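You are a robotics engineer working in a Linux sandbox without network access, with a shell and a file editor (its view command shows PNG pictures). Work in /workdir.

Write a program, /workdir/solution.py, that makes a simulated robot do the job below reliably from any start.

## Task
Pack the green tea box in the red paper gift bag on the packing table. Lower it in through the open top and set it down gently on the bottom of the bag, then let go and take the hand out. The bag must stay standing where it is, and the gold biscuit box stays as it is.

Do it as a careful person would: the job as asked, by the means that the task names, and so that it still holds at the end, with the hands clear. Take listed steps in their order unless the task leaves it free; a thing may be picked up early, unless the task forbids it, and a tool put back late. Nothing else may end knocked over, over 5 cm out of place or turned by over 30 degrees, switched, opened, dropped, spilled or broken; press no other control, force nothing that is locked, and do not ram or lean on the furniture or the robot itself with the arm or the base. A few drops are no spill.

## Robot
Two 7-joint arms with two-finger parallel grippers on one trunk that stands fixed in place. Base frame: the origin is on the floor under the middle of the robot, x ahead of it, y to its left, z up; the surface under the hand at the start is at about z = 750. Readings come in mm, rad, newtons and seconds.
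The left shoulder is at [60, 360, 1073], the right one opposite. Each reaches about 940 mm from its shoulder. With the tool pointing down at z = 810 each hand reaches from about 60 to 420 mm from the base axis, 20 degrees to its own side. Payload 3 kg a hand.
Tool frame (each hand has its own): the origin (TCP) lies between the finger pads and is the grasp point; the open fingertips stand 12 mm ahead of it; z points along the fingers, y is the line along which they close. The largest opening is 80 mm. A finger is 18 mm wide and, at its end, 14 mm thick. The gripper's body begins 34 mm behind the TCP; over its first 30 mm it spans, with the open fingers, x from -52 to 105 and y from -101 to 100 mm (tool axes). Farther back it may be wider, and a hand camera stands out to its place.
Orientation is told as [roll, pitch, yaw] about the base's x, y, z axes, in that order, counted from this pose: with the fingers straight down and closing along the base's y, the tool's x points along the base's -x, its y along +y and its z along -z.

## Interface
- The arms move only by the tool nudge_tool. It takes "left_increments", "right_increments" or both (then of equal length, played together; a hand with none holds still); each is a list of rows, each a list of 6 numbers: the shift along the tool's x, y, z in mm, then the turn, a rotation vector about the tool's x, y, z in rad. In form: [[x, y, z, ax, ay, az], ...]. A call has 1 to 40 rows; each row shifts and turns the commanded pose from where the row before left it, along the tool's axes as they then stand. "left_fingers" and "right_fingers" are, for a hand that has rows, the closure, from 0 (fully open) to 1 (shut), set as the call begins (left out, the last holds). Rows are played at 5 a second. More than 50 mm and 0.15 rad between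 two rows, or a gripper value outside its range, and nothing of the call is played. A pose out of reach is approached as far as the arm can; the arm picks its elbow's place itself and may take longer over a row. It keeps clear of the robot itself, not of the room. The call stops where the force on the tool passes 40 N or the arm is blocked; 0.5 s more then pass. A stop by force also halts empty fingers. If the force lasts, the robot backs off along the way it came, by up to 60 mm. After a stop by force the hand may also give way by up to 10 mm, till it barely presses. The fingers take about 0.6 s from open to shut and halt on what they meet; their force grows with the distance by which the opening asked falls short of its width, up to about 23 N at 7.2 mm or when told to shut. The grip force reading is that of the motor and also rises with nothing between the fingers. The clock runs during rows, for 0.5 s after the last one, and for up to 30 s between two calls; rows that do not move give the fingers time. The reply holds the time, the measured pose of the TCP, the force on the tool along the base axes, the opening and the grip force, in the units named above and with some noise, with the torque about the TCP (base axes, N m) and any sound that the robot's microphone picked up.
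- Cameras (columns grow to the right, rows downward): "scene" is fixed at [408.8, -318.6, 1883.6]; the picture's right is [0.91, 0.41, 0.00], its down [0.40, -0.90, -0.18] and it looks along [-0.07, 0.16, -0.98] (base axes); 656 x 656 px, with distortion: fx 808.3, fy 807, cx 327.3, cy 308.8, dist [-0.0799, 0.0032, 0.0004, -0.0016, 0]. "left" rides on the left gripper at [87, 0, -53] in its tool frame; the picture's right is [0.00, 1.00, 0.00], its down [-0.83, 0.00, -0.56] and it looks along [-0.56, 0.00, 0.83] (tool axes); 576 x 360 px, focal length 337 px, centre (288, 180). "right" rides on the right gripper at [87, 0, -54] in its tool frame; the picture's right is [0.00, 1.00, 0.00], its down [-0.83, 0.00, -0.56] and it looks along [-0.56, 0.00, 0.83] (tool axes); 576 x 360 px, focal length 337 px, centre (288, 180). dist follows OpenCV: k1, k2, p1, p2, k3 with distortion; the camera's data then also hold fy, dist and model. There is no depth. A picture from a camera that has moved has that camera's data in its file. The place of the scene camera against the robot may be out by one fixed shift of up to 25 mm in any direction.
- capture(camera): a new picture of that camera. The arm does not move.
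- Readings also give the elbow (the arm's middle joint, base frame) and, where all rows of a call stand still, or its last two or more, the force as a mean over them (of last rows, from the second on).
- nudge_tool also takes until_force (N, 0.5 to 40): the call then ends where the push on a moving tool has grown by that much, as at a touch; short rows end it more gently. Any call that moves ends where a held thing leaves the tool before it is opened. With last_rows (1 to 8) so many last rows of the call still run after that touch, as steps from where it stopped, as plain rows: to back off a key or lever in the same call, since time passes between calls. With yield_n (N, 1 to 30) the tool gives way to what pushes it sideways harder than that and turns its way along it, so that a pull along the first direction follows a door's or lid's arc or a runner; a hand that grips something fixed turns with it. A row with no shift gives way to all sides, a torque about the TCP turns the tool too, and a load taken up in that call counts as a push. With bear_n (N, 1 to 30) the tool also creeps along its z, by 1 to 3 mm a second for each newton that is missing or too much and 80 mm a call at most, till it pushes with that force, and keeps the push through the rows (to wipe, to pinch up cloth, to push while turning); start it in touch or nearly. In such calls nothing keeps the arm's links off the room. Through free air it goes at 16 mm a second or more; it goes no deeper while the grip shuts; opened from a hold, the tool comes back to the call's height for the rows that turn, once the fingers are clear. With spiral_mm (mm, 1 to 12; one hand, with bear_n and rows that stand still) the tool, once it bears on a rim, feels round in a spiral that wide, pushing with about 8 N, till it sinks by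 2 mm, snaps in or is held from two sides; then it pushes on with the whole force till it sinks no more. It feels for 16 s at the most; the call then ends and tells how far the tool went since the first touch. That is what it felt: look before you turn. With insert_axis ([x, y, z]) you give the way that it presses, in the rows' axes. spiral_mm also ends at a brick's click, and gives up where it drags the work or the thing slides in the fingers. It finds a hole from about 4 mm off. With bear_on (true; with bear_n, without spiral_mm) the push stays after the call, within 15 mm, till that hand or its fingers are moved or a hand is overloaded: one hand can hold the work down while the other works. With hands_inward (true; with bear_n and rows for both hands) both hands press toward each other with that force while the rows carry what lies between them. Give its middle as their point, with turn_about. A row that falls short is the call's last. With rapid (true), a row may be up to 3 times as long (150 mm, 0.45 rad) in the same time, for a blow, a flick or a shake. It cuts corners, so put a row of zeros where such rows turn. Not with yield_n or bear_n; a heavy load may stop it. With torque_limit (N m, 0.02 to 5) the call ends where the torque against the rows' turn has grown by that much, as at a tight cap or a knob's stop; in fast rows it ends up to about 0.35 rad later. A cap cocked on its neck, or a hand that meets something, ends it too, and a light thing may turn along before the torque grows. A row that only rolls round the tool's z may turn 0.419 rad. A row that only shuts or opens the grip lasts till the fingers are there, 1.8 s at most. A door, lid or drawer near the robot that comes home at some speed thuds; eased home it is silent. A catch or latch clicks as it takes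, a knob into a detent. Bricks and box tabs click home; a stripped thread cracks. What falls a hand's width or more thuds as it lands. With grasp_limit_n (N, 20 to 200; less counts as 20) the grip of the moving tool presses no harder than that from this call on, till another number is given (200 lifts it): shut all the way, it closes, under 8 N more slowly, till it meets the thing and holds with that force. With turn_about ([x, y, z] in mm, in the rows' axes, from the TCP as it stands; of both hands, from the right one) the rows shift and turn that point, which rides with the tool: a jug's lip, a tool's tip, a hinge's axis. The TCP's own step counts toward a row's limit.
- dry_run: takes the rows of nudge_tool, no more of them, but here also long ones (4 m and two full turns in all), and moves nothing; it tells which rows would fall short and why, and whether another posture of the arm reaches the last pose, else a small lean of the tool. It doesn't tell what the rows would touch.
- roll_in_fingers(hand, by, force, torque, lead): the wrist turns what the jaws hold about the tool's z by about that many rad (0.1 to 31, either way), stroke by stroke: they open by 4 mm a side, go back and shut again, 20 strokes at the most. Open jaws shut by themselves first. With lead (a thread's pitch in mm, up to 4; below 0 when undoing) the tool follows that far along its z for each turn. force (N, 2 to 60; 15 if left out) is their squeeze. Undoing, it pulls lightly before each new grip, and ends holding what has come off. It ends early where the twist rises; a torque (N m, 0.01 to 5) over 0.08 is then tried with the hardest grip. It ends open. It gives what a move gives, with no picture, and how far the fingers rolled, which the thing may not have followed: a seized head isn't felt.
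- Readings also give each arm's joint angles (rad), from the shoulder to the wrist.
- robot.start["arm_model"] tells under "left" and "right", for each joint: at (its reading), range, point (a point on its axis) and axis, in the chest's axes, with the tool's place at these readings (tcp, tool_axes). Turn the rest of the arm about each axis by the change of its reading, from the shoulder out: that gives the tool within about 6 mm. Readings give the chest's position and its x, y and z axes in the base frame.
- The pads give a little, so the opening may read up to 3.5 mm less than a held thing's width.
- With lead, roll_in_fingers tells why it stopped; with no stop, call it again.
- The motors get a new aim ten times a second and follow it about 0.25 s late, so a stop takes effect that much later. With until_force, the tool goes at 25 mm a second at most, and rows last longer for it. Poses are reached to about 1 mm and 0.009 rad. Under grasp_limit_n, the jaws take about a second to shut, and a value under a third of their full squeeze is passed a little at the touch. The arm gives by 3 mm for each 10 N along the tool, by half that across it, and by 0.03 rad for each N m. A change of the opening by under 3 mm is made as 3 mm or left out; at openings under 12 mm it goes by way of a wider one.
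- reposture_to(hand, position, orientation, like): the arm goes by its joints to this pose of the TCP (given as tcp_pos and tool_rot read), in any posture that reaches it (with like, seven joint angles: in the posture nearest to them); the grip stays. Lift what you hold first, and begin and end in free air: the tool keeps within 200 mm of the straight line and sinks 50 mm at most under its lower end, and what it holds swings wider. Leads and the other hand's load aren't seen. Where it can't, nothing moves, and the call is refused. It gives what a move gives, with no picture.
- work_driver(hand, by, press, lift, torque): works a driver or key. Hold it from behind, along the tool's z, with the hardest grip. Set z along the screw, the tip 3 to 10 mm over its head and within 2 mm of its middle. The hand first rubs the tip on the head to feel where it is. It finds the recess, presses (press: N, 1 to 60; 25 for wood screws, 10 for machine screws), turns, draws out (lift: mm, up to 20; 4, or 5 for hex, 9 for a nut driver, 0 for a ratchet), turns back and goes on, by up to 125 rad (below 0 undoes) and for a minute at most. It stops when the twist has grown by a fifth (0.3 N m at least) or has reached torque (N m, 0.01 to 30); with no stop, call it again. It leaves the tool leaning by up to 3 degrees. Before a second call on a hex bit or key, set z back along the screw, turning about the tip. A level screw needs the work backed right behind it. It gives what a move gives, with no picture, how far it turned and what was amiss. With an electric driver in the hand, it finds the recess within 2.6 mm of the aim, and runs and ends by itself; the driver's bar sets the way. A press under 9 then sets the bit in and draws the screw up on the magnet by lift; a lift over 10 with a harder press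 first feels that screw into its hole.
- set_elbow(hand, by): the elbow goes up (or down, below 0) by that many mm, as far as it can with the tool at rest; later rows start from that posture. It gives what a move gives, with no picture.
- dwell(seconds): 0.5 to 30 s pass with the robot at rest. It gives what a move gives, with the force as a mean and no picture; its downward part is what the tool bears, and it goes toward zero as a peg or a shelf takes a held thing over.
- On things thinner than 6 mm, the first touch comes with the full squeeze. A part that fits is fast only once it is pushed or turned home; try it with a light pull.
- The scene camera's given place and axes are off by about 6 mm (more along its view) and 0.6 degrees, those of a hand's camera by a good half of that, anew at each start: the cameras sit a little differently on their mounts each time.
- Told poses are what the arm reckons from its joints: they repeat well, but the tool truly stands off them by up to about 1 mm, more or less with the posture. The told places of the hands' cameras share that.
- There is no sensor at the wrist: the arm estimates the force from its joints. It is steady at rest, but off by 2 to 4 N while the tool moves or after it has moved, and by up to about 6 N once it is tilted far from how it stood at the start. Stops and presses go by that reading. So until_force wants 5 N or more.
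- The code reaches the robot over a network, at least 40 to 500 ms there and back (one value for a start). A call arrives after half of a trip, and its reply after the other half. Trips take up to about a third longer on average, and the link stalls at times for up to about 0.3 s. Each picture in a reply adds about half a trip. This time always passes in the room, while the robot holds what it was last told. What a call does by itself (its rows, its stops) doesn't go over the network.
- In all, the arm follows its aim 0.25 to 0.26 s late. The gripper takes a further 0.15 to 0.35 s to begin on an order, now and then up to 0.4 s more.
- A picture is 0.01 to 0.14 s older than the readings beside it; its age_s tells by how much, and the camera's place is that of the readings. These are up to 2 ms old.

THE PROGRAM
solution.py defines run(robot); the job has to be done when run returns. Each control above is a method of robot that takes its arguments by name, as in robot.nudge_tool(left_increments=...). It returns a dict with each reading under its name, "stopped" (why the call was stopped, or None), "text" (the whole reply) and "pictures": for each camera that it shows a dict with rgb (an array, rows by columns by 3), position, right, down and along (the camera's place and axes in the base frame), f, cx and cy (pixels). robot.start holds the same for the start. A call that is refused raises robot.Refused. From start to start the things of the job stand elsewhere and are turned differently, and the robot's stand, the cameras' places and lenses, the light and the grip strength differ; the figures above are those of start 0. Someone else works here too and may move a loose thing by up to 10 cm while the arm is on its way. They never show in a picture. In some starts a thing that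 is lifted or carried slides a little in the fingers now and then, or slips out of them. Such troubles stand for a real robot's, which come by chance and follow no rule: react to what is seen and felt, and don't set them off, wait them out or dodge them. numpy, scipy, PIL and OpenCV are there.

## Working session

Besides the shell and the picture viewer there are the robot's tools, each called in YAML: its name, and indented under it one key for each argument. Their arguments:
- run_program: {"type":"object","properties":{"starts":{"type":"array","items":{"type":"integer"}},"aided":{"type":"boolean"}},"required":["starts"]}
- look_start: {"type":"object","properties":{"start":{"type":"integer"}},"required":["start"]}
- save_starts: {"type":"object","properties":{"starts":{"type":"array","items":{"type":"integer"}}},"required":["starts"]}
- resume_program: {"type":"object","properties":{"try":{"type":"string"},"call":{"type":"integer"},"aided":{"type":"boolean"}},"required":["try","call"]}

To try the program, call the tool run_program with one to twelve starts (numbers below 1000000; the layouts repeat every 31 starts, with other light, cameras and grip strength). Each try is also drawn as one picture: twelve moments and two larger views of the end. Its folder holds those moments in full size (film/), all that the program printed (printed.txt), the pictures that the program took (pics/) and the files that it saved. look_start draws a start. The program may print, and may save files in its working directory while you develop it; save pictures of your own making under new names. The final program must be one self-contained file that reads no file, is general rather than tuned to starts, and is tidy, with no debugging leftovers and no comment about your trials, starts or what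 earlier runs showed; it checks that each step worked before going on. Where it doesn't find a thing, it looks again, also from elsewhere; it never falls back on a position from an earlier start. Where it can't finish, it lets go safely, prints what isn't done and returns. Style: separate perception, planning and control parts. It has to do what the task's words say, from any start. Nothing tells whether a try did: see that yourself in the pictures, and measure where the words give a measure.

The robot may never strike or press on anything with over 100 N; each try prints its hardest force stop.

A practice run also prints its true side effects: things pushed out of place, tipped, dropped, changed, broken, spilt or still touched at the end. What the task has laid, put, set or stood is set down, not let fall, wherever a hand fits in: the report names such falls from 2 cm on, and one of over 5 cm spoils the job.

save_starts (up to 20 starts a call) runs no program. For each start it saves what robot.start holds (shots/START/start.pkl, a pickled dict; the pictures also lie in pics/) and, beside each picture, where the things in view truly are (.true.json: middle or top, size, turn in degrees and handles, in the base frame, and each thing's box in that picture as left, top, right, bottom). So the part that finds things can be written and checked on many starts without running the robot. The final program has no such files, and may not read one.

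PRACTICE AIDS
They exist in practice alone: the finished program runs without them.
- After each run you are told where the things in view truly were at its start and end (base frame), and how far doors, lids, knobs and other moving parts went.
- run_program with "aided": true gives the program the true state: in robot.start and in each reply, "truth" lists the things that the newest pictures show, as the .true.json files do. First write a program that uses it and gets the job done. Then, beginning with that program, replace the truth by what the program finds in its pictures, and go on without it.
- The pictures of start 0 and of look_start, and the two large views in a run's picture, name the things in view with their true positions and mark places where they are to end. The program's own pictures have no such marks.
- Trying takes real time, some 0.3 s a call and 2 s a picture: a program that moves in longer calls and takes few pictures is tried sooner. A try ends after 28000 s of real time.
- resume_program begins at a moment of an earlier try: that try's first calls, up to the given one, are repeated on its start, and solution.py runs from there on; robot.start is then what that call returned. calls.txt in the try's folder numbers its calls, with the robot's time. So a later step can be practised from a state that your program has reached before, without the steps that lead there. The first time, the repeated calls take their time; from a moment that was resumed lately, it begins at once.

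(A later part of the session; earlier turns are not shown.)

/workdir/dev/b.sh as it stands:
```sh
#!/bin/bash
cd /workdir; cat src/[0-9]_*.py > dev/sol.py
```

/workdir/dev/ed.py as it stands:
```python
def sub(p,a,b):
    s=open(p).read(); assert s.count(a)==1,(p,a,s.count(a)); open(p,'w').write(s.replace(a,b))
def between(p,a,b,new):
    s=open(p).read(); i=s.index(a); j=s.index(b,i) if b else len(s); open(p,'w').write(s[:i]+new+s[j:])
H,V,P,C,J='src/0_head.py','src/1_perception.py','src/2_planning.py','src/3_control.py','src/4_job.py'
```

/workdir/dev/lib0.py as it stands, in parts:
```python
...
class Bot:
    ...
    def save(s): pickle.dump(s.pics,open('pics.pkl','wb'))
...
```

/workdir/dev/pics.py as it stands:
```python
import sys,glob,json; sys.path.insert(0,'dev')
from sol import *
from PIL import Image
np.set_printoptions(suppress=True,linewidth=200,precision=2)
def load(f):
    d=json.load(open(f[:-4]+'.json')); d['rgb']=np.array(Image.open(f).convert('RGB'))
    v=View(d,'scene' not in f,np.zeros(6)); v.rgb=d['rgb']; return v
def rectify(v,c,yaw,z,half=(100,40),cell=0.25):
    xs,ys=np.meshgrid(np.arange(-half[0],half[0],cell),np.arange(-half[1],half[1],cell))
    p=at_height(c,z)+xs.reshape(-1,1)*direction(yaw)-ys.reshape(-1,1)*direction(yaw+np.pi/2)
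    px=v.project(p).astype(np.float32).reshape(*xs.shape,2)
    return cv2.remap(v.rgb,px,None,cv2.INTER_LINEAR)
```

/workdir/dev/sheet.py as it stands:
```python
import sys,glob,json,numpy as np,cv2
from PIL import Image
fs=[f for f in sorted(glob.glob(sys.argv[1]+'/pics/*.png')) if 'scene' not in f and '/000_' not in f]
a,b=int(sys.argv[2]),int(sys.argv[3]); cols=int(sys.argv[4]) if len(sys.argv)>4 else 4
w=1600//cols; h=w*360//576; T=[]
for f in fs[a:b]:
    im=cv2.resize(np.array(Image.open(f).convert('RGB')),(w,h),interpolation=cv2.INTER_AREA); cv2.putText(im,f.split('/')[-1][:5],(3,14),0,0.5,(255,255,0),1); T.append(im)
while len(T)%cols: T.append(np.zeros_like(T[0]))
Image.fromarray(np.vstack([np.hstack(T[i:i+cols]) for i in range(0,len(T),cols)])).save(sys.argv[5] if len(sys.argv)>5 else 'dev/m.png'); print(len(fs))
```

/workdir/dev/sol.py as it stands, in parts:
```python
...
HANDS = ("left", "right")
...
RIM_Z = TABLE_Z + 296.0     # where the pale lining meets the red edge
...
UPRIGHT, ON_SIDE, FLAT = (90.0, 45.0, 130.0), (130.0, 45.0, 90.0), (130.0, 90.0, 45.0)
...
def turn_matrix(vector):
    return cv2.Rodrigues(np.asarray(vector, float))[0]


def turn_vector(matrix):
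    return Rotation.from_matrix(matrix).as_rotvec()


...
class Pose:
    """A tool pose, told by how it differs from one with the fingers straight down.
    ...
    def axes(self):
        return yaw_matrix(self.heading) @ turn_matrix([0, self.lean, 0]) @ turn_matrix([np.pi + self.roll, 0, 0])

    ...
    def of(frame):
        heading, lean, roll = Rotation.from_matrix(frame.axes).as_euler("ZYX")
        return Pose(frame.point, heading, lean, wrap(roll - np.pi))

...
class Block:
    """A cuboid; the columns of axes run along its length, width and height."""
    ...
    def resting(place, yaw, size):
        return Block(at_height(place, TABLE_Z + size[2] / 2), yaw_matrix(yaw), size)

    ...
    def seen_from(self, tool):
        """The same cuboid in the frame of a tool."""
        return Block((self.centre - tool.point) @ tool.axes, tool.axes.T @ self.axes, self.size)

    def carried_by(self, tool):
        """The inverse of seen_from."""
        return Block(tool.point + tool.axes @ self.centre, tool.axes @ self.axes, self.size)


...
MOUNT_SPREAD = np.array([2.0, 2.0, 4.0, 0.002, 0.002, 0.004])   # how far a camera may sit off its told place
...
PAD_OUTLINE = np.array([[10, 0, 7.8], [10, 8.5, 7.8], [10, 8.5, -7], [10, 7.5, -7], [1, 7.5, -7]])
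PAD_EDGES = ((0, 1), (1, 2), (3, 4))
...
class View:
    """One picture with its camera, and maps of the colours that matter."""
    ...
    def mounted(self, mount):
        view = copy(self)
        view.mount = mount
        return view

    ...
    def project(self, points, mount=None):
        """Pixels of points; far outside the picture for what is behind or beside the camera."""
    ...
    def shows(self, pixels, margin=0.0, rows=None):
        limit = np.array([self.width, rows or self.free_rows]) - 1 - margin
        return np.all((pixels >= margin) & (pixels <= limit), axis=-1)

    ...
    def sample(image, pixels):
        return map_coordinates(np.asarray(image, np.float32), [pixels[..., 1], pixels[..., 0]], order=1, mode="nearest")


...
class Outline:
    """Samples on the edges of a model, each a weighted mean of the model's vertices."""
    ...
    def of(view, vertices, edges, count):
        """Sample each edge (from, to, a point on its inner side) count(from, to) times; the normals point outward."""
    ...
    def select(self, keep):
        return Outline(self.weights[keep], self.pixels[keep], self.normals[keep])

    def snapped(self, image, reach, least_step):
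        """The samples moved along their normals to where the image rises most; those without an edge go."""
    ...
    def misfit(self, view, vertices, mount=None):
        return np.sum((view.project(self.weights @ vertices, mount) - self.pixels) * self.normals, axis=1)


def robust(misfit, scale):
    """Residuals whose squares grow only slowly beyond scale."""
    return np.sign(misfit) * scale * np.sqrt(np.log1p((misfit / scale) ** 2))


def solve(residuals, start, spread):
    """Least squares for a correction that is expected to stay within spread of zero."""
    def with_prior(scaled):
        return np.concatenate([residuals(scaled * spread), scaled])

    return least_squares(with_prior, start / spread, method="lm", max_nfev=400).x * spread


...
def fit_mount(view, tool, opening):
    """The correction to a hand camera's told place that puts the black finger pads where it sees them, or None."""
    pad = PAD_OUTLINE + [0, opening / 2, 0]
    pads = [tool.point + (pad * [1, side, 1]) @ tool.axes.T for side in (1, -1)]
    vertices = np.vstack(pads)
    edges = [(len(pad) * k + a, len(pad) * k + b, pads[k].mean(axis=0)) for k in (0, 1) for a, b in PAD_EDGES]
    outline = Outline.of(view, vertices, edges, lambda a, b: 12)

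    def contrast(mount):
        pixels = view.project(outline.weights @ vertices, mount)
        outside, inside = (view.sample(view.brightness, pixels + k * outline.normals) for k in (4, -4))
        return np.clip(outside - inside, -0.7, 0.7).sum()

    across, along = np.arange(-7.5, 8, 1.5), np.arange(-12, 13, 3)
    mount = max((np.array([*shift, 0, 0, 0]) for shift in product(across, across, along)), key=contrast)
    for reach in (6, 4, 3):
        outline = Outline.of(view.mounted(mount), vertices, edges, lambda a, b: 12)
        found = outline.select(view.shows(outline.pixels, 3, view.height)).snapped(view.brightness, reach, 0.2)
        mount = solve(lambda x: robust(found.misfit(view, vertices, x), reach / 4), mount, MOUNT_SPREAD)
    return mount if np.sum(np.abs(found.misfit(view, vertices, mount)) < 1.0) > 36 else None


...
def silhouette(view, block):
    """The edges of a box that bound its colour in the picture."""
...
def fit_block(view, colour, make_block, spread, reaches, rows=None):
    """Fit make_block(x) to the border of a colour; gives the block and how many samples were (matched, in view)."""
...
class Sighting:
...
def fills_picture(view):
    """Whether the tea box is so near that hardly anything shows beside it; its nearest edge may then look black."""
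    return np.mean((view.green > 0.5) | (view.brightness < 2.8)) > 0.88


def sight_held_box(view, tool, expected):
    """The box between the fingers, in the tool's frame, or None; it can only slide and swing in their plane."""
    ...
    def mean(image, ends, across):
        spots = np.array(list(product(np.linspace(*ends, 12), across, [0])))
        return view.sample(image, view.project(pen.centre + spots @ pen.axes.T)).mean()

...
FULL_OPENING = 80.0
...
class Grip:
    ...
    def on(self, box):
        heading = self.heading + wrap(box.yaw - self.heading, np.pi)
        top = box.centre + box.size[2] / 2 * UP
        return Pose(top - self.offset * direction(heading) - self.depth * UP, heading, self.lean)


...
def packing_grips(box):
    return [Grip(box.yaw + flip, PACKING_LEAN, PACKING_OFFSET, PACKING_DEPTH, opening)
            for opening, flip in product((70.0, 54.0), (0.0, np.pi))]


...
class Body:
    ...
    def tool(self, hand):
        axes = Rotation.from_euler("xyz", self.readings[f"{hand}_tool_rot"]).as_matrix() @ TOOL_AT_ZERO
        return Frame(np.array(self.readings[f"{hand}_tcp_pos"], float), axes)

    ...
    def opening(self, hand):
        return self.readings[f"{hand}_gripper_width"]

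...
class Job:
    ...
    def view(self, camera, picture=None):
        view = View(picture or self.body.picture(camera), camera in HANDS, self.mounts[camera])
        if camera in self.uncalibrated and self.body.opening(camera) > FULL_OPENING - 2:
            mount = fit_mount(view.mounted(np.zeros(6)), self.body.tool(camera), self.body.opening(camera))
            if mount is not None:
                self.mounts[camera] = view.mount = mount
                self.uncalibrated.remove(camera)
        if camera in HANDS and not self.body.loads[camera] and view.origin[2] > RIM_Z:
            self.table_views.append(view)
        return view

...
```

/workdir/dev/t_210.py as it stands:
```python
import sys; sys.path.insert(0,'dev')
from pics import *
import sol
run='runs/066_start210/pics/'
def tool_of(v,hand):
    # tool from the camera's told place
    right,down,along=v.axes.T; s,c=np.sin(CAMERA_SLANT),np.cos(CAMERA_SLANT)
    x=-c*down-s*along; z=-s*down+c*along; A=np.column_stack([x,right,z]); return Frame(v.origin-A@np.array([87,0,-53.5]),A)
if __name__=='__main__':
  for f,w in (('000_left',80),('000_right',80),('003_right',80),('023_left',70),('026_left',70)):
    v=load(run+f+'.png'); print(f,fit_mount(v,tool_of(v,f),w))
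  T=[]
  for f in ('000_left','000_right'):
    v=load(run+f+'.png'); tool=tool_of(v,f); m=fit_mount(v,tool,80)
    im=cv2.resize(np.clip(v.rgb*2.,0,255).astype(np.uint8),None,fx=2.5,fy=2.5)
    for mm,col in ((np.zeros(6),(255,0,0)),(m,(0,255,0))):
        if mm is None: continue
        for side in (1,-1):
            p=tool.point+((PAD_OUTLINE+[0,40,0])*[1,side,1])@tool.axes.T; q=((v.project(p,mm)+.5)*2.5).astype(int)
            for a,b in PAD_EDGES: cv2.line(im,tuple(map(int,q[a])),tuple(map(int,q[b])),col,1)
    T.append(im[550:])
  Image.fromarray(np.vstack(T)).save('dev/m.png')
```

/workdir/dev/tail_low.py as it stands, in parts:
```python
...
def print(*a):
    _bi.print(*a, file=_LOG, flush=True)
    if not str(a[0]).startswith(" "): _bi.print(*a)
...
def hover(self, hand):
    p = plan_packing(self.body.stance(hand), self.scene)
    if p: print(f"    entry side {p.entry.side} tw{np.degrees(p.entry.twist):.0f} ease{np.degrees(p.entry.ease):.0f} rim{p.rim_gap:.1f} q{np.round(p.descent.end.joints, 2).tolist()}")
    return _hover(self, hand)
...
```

View /workdir/dev/m.png

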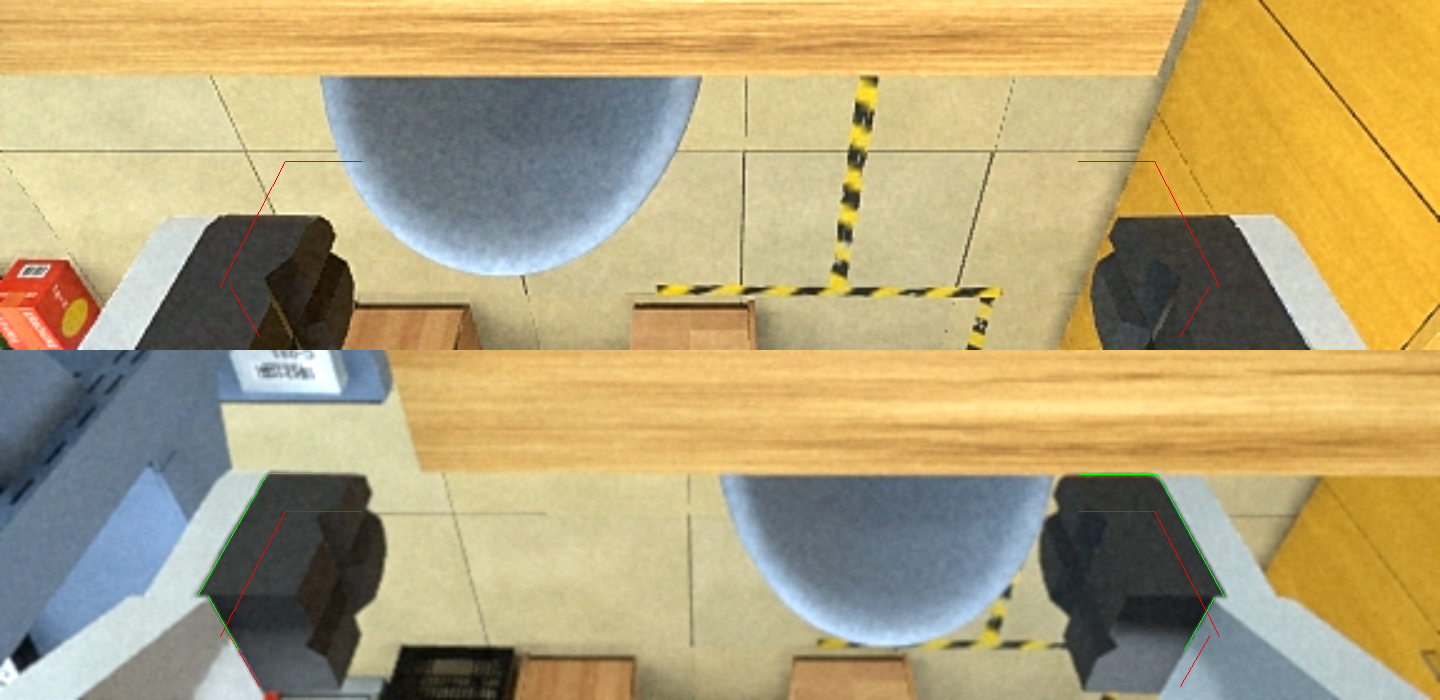

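```bash
cd /workdir && cat > dev/t_mount.py <<'E'
import sys,os,pickle; sys.path.insert(0,'dev')
from t_210 import *
import sol
starts={}
for d in sorted(glob.glob('runs/*/pics'))+glob.glob('shots/*/pics'):
    n=int(d.split('/')[1].split('start')[-1])
    if os.path.exists(d+'/000_left.png') and os.path.exists(d+'/000_right.png'): starts.setdefault(n,d)
print(len(starts))
if __name__=='__main__':
    R={}
    for n,d in sorted(starts.items()):
        for h in HANDS:
            v=load(f'{d}/000_{h}.png'); R[n,h]=sol.fit_mount(v,tool_of(v,h),80)
    pickle.dump(R,open(sys.argv[1],'wb'))
    M=np.array([m for m in R.values() if m is not None]); print('none',[k for k,m in R.items() if m is None]); print(M.mean(0),M.std(0),M.min(0),M.max(0))
E
time python3 dev/t_mount.py /tmp/m_old.pkl
```

```text
136
none [(210, 'left')]
[ 0.03  0.88 -0.24  0.    0.    0.  ] [2.04 1.93 4.05 0.   0.   0.  ] [-6.24 -4.4  -8.83 -0.   -0.   -0.01] [ 5.64  5.02 12.22  0.    0.    0.01]
real	0m40.115s
user	0m34.749s
sys	0m0.393s
```

```bash
cd /workdir && cat > dev/t_210b.py <<'E'
import sys; sys.path.insert(0,'dev')
from t_210 import *
v=load(run+'000_left.png'); tool=tool_of(v,'l'); view=v; opening=80
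pad = PAD_OUTLINE + [0, opening / 2, 0]
pads = [tool.point + (pad * [1, side, 1]) @ tool.axes.T for side in (1, -1)]
vertices = np.vstack(pads)
edges = [(len(pad) * k + a, len(pad) * k + b, pads[k].mean(axis=0)) for k in (0, 1) for a, b in PAD_EDGES]
outline = Outline.of(view, vertices, edges, lambda a, b: 12)
def contrast(mount):
    pixels = view.project(outline.weights @ vertices, mount)
    outside, inside = (view.sample(view.brightness, pixels + k * outline.normals) for k in (4, -4))
    return np.clip(outside - inside, -0.7, 0.7).sum()
for A,L in ((7.5,12),(9,21)):
    across, along = np.arange(-A, A+.5, 1.5), np.arange(-L, L+1, 3)
    S=sorted((np.array([*shift, 0, 0, 0]) for shift in product(across, across, along)), key=contrast)[::-1]
    print([(m[:3].tolist(),round(float(contrast(m)),1)) for m in S[:4]]); mount=S[0]
    for reach in (6, 4, 3):
        o = Outline.of(view.mounted(mount), vertices, edges, lambda a, b: 12)
        found = o.select(view.shows(o.pixels, 3, view.height)).snapped(view.brightness, reach, 0.2)
        mount = solve(lambda x: robust(found.misfit(view, vertices, x), reach / 4), mount, MOUNT_SPREAD)
        print(mount*[1,1,1,57,57,57],len(found.pixels),np.sum(np.abs(found.misfit(view, vertices, mount)) < 1.0))
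E
python3 dev/t_210b.py
```

```text
[([-4.5, -4.5, 6.0], 28.0), ([-1.5, -1.5, 12.0], 28.0), ([1.5, -1.5, 12.0], 27.9), ([0.0, -1.5, 12.0], 27.1)]
[-5.23 -4.08  5.45  0.02 -0.02  0.1 ] 38 33
[-5.22 -4.1   5.43  0.03 -0.02  0.12] 38 32
[-5.26 -4.08  5.4   0.03 -0.03  0.08] 37 32
[([0.0, 0.0, 15.0], 33.2), ([0.0, -1.5, 15.0], 29.9), ([-4.5, -4.5, 6.0], 28.0), ([-1.5, -1.5, 12.0], 28.0)]
[-0.22 -0.83 13.89  0.02 -0.01 -0.03] 44 41
[-0.27 -0.81 13.85  0.02 -0.01 -0.08] 44 42
[-0.25 -0.82 13.88  0.02 -0.01 -0.05] 44 42
```

```bash
cd /workdir && python3 - <<'E'
import sys; sys.path.insert(0,'dev')
from ed import *
sub(V,"across, along = np.arange(-7.5, 8, 1.5), np.arange(-12, 13, 3)","across, along = np.arange(-9, 9.1, 1.5), np.arange(-20, 21, 2)")
E
bash dev/b.sh; (time python3 dev/t_mount.py /tmp/m_new.pkl) 2>&1 | head -5 &
cat > dev/t_mount2.py <<'E'
import sys,pickle; sys.path.insert(0,'dev')
from t_210 import *
O=pickle.load(open('/tmp/m_old.pkl','rb')); E=[]
for f in sorted(glob.glob('runs/064*/pics.pkl')):
    n=int(f.split('start')[1].split('/')[0]); c=0
    for p in pickle.load(open(f,'rb')):
        h=p['cam']
        if h=='scene': continue
        w=p['state'][h+'_gripper_width']
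        if not 50<w<75 or c>=14: continue
        c+=1; v=View(p,True,np.zeros(6)); m=fit_mount(v,tool_of(v,h),w)
        E.append((w,v.origin[2],*(np.full(3,np.nan) if m is None else (m-O[n,h])[:3])))
E=np.array(E)
for name,s in (('high',E[:,1]>RIM_Z),('low',E[:,1]<=RIM_Z)):
    e=E[s,2:]; print(name,s.sum(),'none',np.isnan(e[:,0]).sum(),np.nanmean(e,0),np.nanstd(e,0),np.nanmax(np.abs(e),0))
E
python3 dev/t_mount2.py; wait; python3 -c "
import pickle,numpy as np
a,b=(pickle.load(open(f'/tmp/m_{k}.pkl','rb')) for k in ('old','new'))
print(sorted([(round(float(np.abs(a[k]-b[k])[:3].max()),2),k) for k in a if a[k] is not None and b[k] is not None])[-5:])"; python3 dev/sheet.py runs/066_start207 0 28 4
```

```text
high 71 none 2 [0.01 0.13 0.31] [0.05 0.04 0.1 ] [0.14 0.25 0.5 ]
low 66 none 16 [-0.    0.06  0.19] [0.04 0.05 0.09] [0.13 0.18 0.46]
136
none []
[ 0.03  0.88 -0.19  0.    0.    0.  ] [2.03 1.93 4.13 0.   0.   0.  ] [-6.24 -4.4  -8.83 -0.   -0.   -0.01] [ 5.64  5.02 13.89  0.    0.    0.01]

real	1m38.588s
[(0.03, (129, 'right')), (0.03, (150, 'right')), (0.04, (163, 'right')), (0.05, (94, 'left')), (0.05, (143, 'left'))]
78
```

View /workdir/dev/m.png

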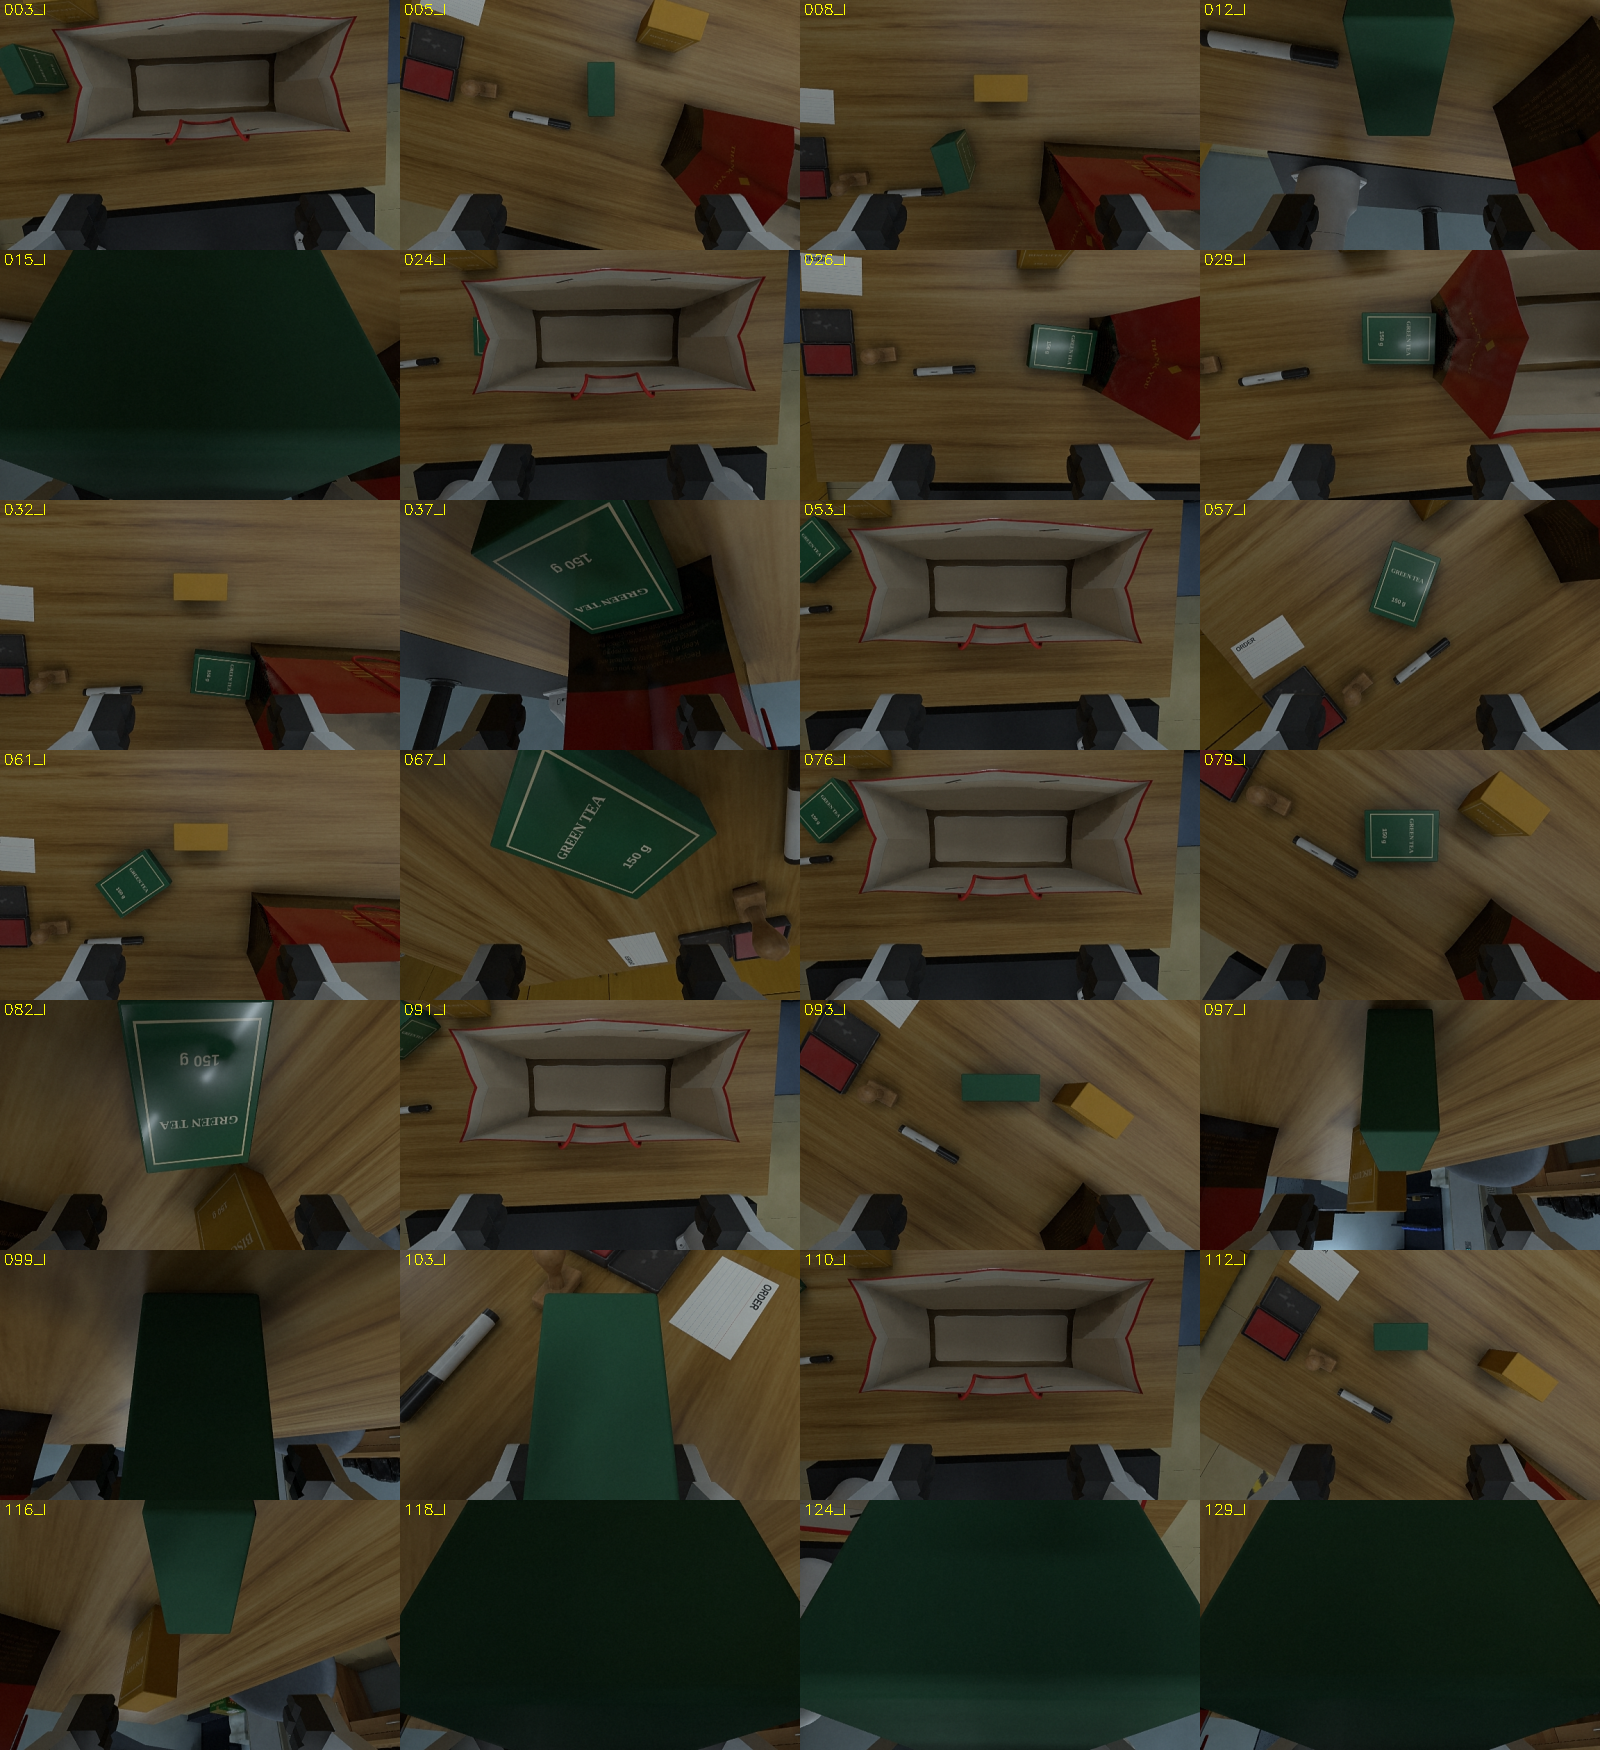

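```bash
cd /workdir && python3 - <<'E'
import sys; sys.path.insert(0,'dev')
from ed import *
sub(J,"if camera in self.uncalibrated and self.body.opening(camera) > FULL_OPENING - 2:","if camera in self.uncalibrated and not self.body.loads[camera]:")
E
bash dev/b.sh; python3 dev/sheet.py runs/066_start207 24 48 4; sed -n 114,150p runs/066_start207/calls.txt | tr '\n' ';'; cat > dev/t_207.py <<'E'
import sys; sys.path.insert(0,'dev')
from t_210 import *
run='runs/066_start207/pics/'
v=load(run+'000_left.png'); m=fit_mount(v,tool_of(v,'l'),80); print(m)
box=Block.resting([0,0],0,UPRIGHT); e=box.seen_from(packing_grips(box)[0].on(box))
for k in ('015','118','124','129'):
    v=load(run+k+'_left.png').mounted(m); t=tool_of(v,'l'); r=sight_held_box(v,t,e); p=Pose.of(t)
    print(k,p.point,np.degrees([p.heading,p.lean]),r and (r.centre-e.centre,np.degrees(turn_vector(r.axes @ e.axes.T)[1])))
E
python3 dev/t_207.py
```

```text
78
114 367.4 s nudge_tool;115 371.5 s nudge_tool;116 373.7 s nudge_tool;117 377.5 s nudge_tool;118 377.8 s capture;119 382.3 s nudge_tool;120 382.6 s capture;121 385.5 s nudge_tool;122 385.8 s capture;123 388.9 s nudge_tool;124 389.2 s capture;125 408.8 s nudge_tool;126 409.2 s capture;127 413.0 s nudge_tool;128 413.4 s capture;129 417.2 s nudge_tool;130 417.6 s capture;131 421.5 s nudge_tool;132 421.8 s capture;133 424.5 s nudge_tool;134 424.8 s capture;135 428.7 s nudge_tool;136 429.0 s capture;137 446.7 s nudge_tool;138 447.0 s capture;139 451.5 s nudge_tool;140 451.9 s capture;141 455.0 s nudge_tool;142 455.3 s capture;143 474.6 s nudge_tool;144 474.9 s capture;145 478.8 s nudge_tool;146 479.1 s capture;147 483.0 s nudge_tool;148 483.3 s capture;149 487.2 s nudge_tool;150 487.6 s capture;[-0.36  3.08  5.87 -0.   -0.   -0.  ]
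015 [540.49 309.46 872.06] [15.15 21.93] (array([-2.07, -0.95,  0.14]), np.float64(-0.39025464799657683))
118 [656.09 425.11 871.87] [124.76  22.1 ] (array([-0.18,  0.21, -1.1 ]), np.float64(-0.02240803092480236))
124 [ 467.97 -125.46 1212.4 ] [ 2.12 22.01] (array([-0.25,  0.14, -0.63]), np.float64(-0.14112158001484348))
129 [656.6  423.67 906.89] [124.77  21.95] (array([-0.2 ,  0.07, -0.47]), np.float64(-0.008651437695557002))
```

View /workdir/dev/m.png

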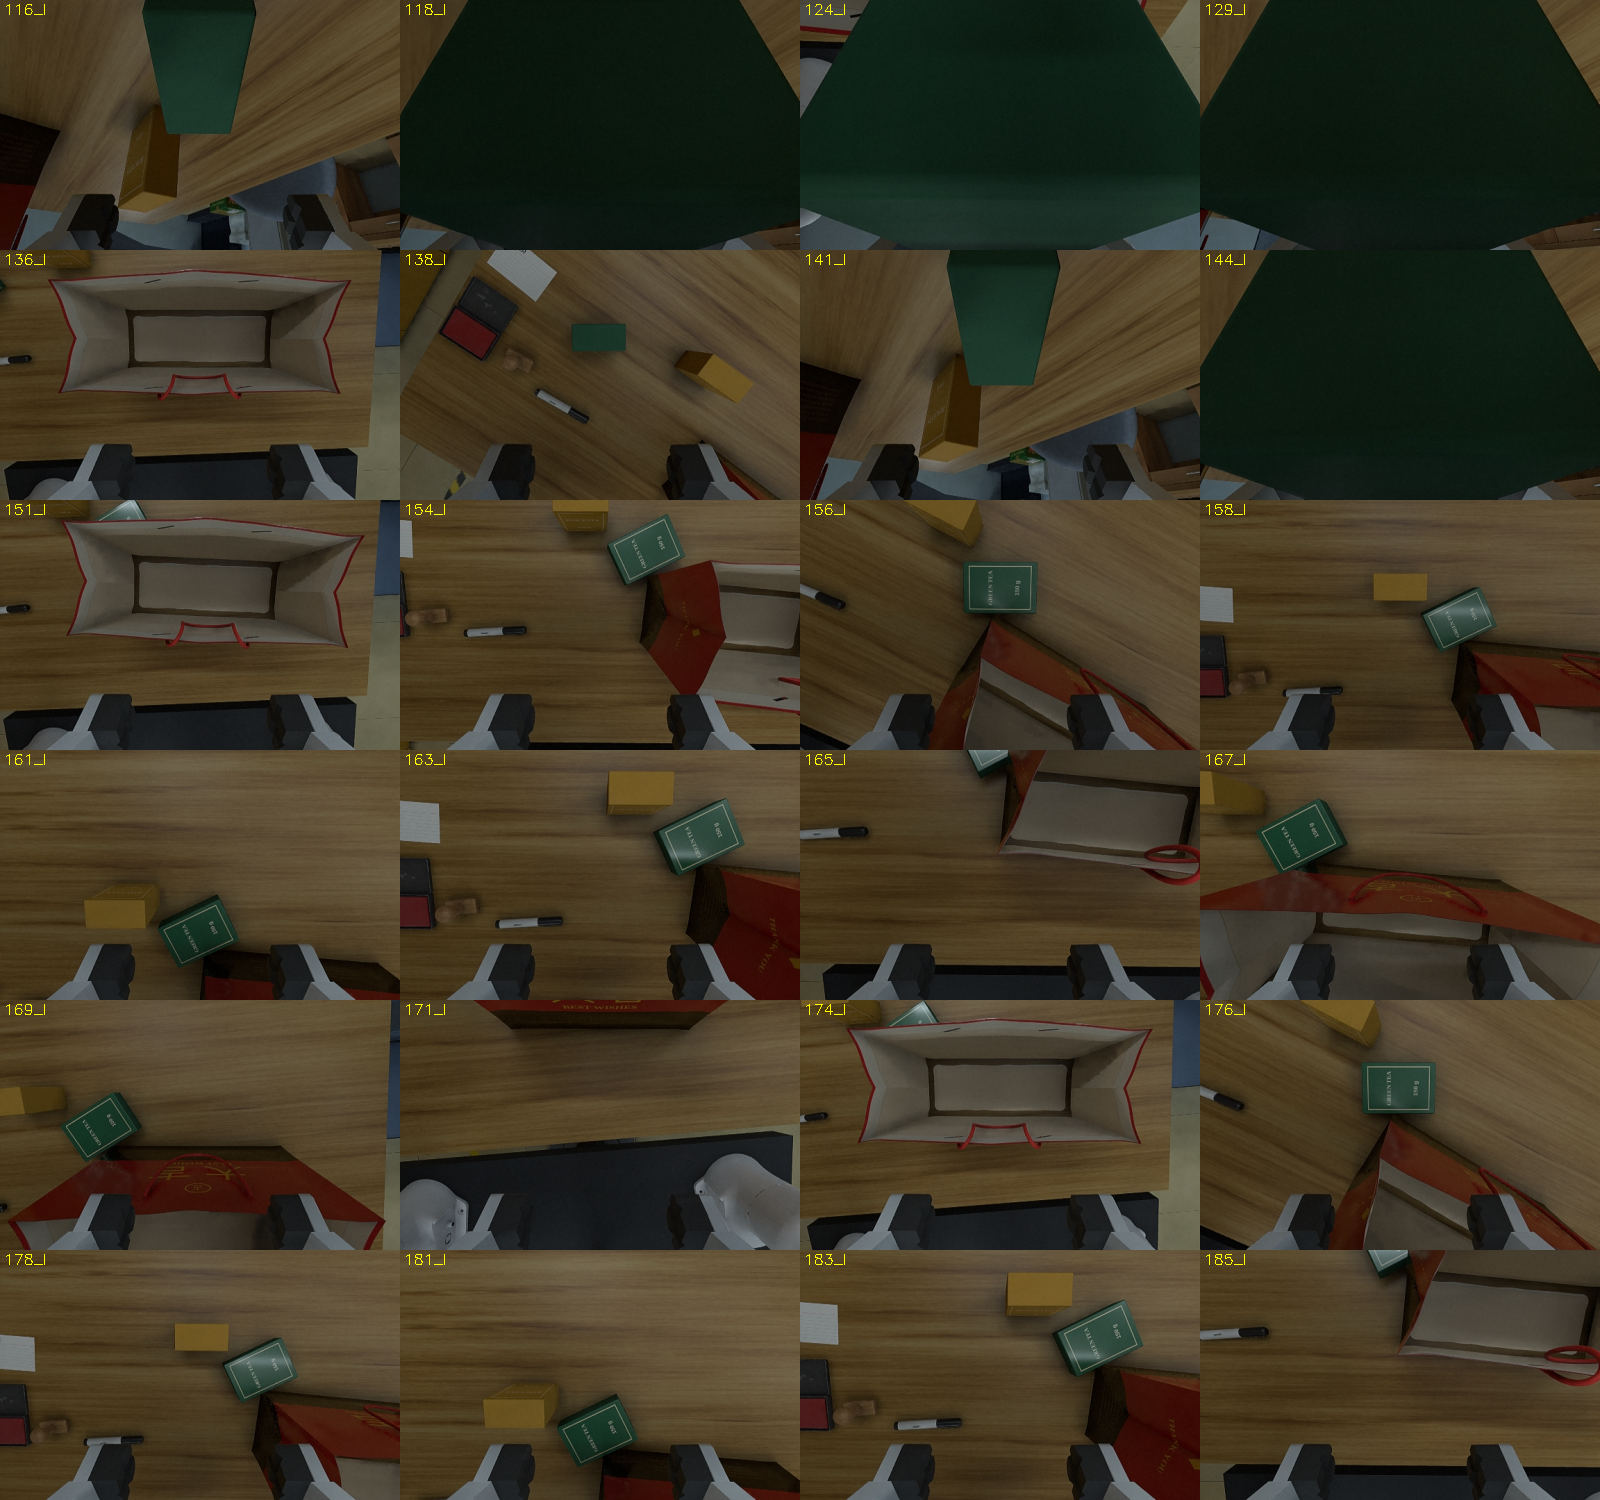

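```bash
cd /workdir && cat > dev/t_207.py <<'E'
import sys; sys.path.insert(0,'dev')
from t_210 import *
import sol
fb=sol.fit_block
def spy(*a):
    r=fb(*a); print('   matched',r[1],'in view',r[2]); return r
sol.fit_block=spy
run='runs/066_start207/pics/'
v=load(run+'000_left.png'); m=fit_mount(v,tool_of(v,'l'),80); print(m)
box=Block.resting([0,0],0,UPRIGHT); e0=box.seen_from(packing_grips(box)[0].on(box)); e=e0
for k in ('118','124','129'):
    v=load(run+k+'_left.png').mounted(m); t=tool_of(v,'l'); r=sight_held_box(v,t,e); p=Pose.of(t)
    print(k,r and (r.centre-e0.centre,np.degrees(turn_vector(r.axes @ e0.axes.T)[1])),fills_picture(v),np.mean((v.green > 0.5) | (v.brightness < 2.8)))
    if k=='118': e=replace(r,centre=r.centre*[1,0,1])
v=load(run+'124_left.png').mounted(m); t=tool_of(v,'l')
sol.fit_block=fb
rng=np.random.default_rng(0)
for i in range(12):
    sw=turn_matrix([0,rng.normal(0,.01),0]); ee=Block(sw@e.centre+rng.normal(0,1,3)*[1,0,1],sw@e.axes,e.size); r=sight_held_box(v,t,ee)
    print(r and (r.centre-e0.centre,np.degrees(turn_vector(r.axes @ e0.axes.T)[1]).round(1)))
im=np.clip(v.rgb*3.,0,255).astype(np.uint8); o=silhouette(v,e.carried_by(t))
for q in o.pixels: cv2.circle(im,tuple(map(int,q)),1,(255,0,0),-1)
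Image.fromarray(np.hstack([im,np.dstack([(v.green*255).astype(np.uint8)]*3)])).save('dev/m.png')
E
python3 dev/t_207.py; cat runs/066_start207/pics/124_left.json; sed -n 84,100p runs/066_start207/calls.txt | tr '\n' ';'
```

```text
[-0.36  3.08  5.87 -0.   -0.   -0.  ]
   matched 105 in view 105
118 (array([-0.18,  0.21, -1.1 ]), np.float64(-0.02240803092480236)) True 0.8977141203703703
   matched 92 in view 116
124 (array([-0.25,  0.14, -0.63]), np.float64(-0.14323333406535568)) True 0.9179108796296296
   matched 118 in view 118
129 (array([-0.2 ,  0.07, -0.47]), np.float64(-0.008684043166785704)) True 0.8945216049382716
(array([-0.25,  0.14, -0.63]), np.float64(-0.1))
None
(array([-0.25,  0.14, -0.63]), np.float64(-0.1))
(array([-0.25,  0.14, -0.63]), np.float64(-0.1))
None
(array([-0.25,  0.14, -0.63]), np.float64(-0.1))
(array([-0.25,  0.14, -0.63]), np.float64(-0.1))
(array([-0.25,  0.14, -0.63]), np.float64(-0.1))
(array([-0.25,  0.14, -0.63]), np.float64(-0.1))
(array([-0.25,  0.14, -0.63]), np.float64(-0.1))
(array([-0.25,  0.14, -0.63]), np.float64(-0.1))
(array([-0.25,  0.14, -0.63]), np.float64(-0.1))
{"position": [568.6, -121.6, 1229.4], "right": [0.038, -0.9993, 0.0023], "down": [-0.5559, -0.0192, 0.8311], "along": [-0.8305, -0.0328, -0.5562], "f": 336.9, "cx": 288.0, "cy": 180.0, "age_s": 0.049}84 270.3 s capture;85 273.5 s nudge_tool;86 279.1 s nudge_tool;87 279.4 s capture;88 284.1 s nudge_tool;89 284.5 s capture;90 286.9 s nudge_tool;91 289.0 s nudge_tool;92 292.2 s nudge_tool;93 299.5 s nudge_tool;94 299.9 s capture;95 309.1 s nudge_tool;96 318.0 s nudge_tool;97 319.1 s nudge_tool;98 319.5 s capture;99 325.8 s nudge_tool;100 328.2 s nudge_tool;
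```

View /workdir/dev/m.png

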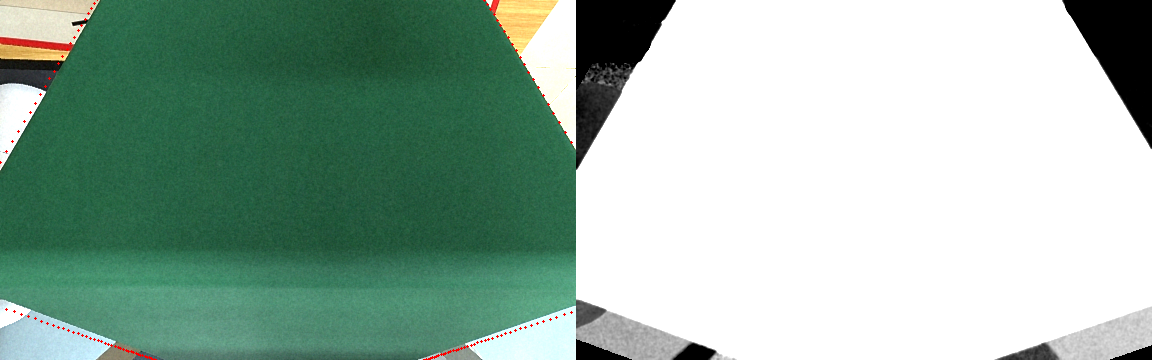

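```bash
cd /workdir && cat > dev/t_held2.py <<'E'
import sys,os,pickle; sys.path.insert(0,'dev')
from t_210 import *
import sol
M=pickle.load(open('/tmp/m_new.pkl','rb'))
box=Block.resting([0,0],0,UPRIGHT); e0=box.seen_from(packing_grips(box)[0].on(box))
f='/tmp/hover.pkl'
if not os.path.exists(f):
    L=[]
    for j in sorted(glob.glob('runs/04[2-9]*/pics/*.json')+glob.glob('runs/0[56]*/pics/*.json')):
        if 'scene' in j or '/000_' in j or 'true' in j: continue
        d=json.load(open(j)); n=int(j.split('/')[1].split('start')[1]); h='left' if 'left' in j else 'right'
        z=d['position'][2]; a=d['along'][2]
        if (n,h) in M and ((z>1190 and -0.85<a<-0.5) or (880<z<895 and -0.58<a<-0.53)):
            v=load(j[:-5]+'.png')
            if (v.green>.5).mean()>.35: L.append((j[:-5]+'.png',n,h,z>1000))
    pickle.dump(L,open(f,'wb'))
L=pickle.load(open(f,'rb')); print(len(L),sum(l[3] for l in L))
def variant(colour,firsts):
    def f(view, tool, expected):
        def moved(x):
            swing = turn_matrix([0, x[3], 0])
            return Block(swing @ expected.centre + x[:3], swing @ expected.axes, expected.size).carried_by(tool)
        spread, reaches = (10.0, 3.0, 10.0, 0.2), (90, 60, 40, 20, 10, 6)
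        c=view.green if colour=='g' else np.clip(np.minimum(-view.magenta - 0.2, -view.redness + 0.05) / 0.4, 0, 1)
        block, matched, in_view = max((fit_block(view, c, moved, spread, reaches[k:], view.height) for k in firsts),key=lambda r:r[1])
        seen = matched > max(0.5 * in_view, 30) or (in_view < 60 and fills_picture(view))
        return (block.seen_from(tool),matched,in_view) if seen else None
    return f
VAR={'old':variant('g',(0,)),'g03':variant('g',(3,0)),'v0':variant('v',(0,)),'v03':variant('v',(3,0))}
def work(l):
    p,n,h,high=l; v=load(p).mounted(M[n,h]); t=tool_of(v,h); rng=np.random.default_rng(0); out={k:[] for k in VAR}
    for i in range(4):
        sw=turn_matrix([0,rng.normal(0,.01),0]); ee=Block(sw@e0.centre+rng.normal(0,1.2,3)*[1,0,1],sw@e0.axes,e0.size)
        for k,f in VAR.items():
            r=f(v,t,ee); out[k].append([np.nan]*6 if not r else [*(r[0].centre-e0.centre),np.degrees(turn_vector(r[0].axes @ e0.axes.T)[1]),r[1],r[2]])
    return {k:np.array(o) for k,o in out.items()}
if __name__=='__main__':
    from multiprocessing import Pool
    R=Pool(2).map(work,L); pickle.dump(R,open('/tmp/hover_res.pkl','wb'))
    for high in (True,False):
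        for k in VAR:
            A=np.array([r[k] for r,l in zip(R,L) if l[3]==high]); none=np.isnan(A[...,0]); bad=(np.abs(A[...,3])>6)|(np.linalg.norm(A[...,:3],axis=-1)>7)
            print(high,k,'none',none.mean().round(4),'off',bad.mean().round(4),'pics',(none|bad).any(1).sum(),'of',len(A))
E
export OMP_NUM_THREADS=1 OPENBLAS_NUM_THREADS=1; time python3 dev/t_held2.py
```

```text
432 151
True old none 0.0132 off 0.005 pics 5 of 151
True g03 none 0.0083 off 0.0017 pics 2 of 151
True v0 none 0.0132 off 0.0066 pics 6 of 151
True v03 none 0.0083 off 0.0017 pics 3 of 151
False old none 0.0062 off 0.0044 pics 8 of 281
False g03 none 0.0053 off 0.0018 pics 6 of 281
False v0 none 0.0044 off 0.0036 pics 5 of 281
False v03 none 0.0053 off 0.0 pics 4 of 281
real	4m3.535s
user	7m22.850s
sys	0m1.687s
```

```bash
cd /workdir && cat > dev/t_held3.py <<'E'
import sys; sys.path.insert(0,'dev')
from t_held2 import *
R=pickle.load(open('/tmp/hover_res.pkl','rb')); T=[]
for r,l in zip(R,L):
    f=lambda A:(np.isnan(A[:,0])|(np.abs(A[:,3])>6)|(np.linalg.norm(A[:,:3],axis=-1)>7))
    if any(f(r[k]).any() for k in r):
        print(l[0][5:],l[3],{k:int(f(r[k]).sum()) for k in r},r['g03'][0].round(1),r['v03'][0].round(1))
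        v=load(l[0]).mounted(M[l[1],l[2]]); im=v.rgb.astype(float); im=np.clip(im*min(90/im.mean(),3),0,255).astype(np.uint8)
        for q in silhouette(v,e0.carried_by(tool_of(v,0))).pixels: cv2.circle(im,tuple(map(int,q)),1,(255,0,0),-1)
        im=cv2.resize(im,(400,250),interpolation=cv2.INTER_AREA); cv2.putText(im,l[0][5:],(3,14),0,.45,(255,255,0),1)
        T+=[im,np.dstack([cv2.resize((v.green*255).astype(np.uint8),(400,250))]*3)]
T+=[T[0]*0]*(-len(T)%4)
Image.fromarray(np.vstack([np.hstack(T[i:i+4]) for i in range(0,len(T),4)])).save('dev/m.png')
E
python3 dev/t_held3.py
```

```text
432 151
042_start107/pics/014_right.png False {'old': 3, 'g03': 0, 'v0': 1, 'v03': 0} [ 2.   1.  -0.  -0.4 60.  60. ] [ 1.9  1.  -0.3 -0.3 60.  60. ]
042_start107/pics/021_right.png True {'old': 1, 'g03': 0, 'v0': 1, 'v03': 0} [ 1.5  0.2 -0.4 -0.2 63.  82. ] [ 1.4  0.2 -0.3 -0.3 63.  78. ]
044_start143/pics/044_left.png False {'old': 3, 'g03': 1, 'v0': 3, 'v03': 1} [ 1.   0.1 -0.2 -0.2 18.  44. ] [ 1.7 -0.9 -1.  -0.1 32.  37. ]
044_start143/pics/051_left.png True {'old': 2, 'g03': 0, 'v0': 2, 'v03': 1} [ 1.4 -0.2 -0.  -0.6 33.  52. ] [nan nan nan nan nan nan]
044_start143/pics/060_left.png True {'old': 1, 'g03': 0, 'v0': 2, 'v03': 0} [ 1.3 -0.  -0.1 -0.6 34.  53. ] [ 1.1 -0.  -0.7 -0.5 35.  35. ]
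049_start152/pics/012_left.png False {'old': 0, 'g03': 0, 'v0': 0, 'v03': 1} [-1.  -0.  -1.3 -0.3 56.  56. ] [-1.1 -0.  -1.3 -0.4 56.  56. ]
049_start169/pics/013_right.png False {'old': 1, 'g03': 3, 'v0': 2, 'v03': 2} [nan nan nan nan nan nan] [nan nan nan nan nan nan]
049_start169/pics/110_right.png False {'old': 1, 'g03': 1, 'v0': 0, 'v03': 0} [-0.4  0.  -1.2 -0.6 38.  38. ] [-0.4  0.  -1.1 -0.7 39.  39. ]
050_start152/pics/063_left.png True {'old': 0, 'g03': 0, 'v0': 1, 'v03': 0} [-0.2  0.3 -0.8 -0.4 65.  65. ] [-0.3  0.3 -0.7 -0.5 66.  66. ]
051_start180/pics/047_right.png True {'old': 4, 'g03': 4, 'v0': 4, 'v03': 4} [nan nan nan nan nan nan] [nan nan nan nan nan nan]
058_start169/pics/015_right.png False {'old': 1, 'g03': 1, 'v0': 0, 'v03': 0} [ 0.3 -2.3 -1.5 -1.  31.  31. ] [ 0.1 -2.3 -1.5 -1.2 33.  33. ]
058_start178/pics/133_right.png False {'old': 1, 'g03': 1, 'v0': 0, 'v03': 0} [ -0.3   0.8   0.3  -0.5  82.  124. ] [  0.    0.8   1.3  -0.5  83.  114. ]
064_start136/pics/484_right.png False {'old': 0, 'g03': 1, 'v0': 0, 'v03': 0} [-2.  -2.2  1.  -0.5 66.  67. ] [-1.9 -2.2  1.2 -0.5 65.  67. ]
064_start136/pics/517_right.png True {'old': 3, 'g03': 2, 'v0': 2, 'v03': 1} [nan nan nan nan nan nan] [nan nan nan nan nan nan]
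064_start136/pics/550_right.png False {'old': 1, 'g03': 0, 'v0': 2, 'v03': 2} [ 0.2 -0.9  1.2 -0.6 52.  52. ] [nan nan nan nan nan nan]
064_start136/pics/577_right.png False {'old': 1, 'g03': 0, 'v0': 1, 'v03': 0} [ 0.1 -1.2  0.3 -0.5 52.  52. ] [ 0.1 -1.2  0.2 -0.3 52.  52. ]
```

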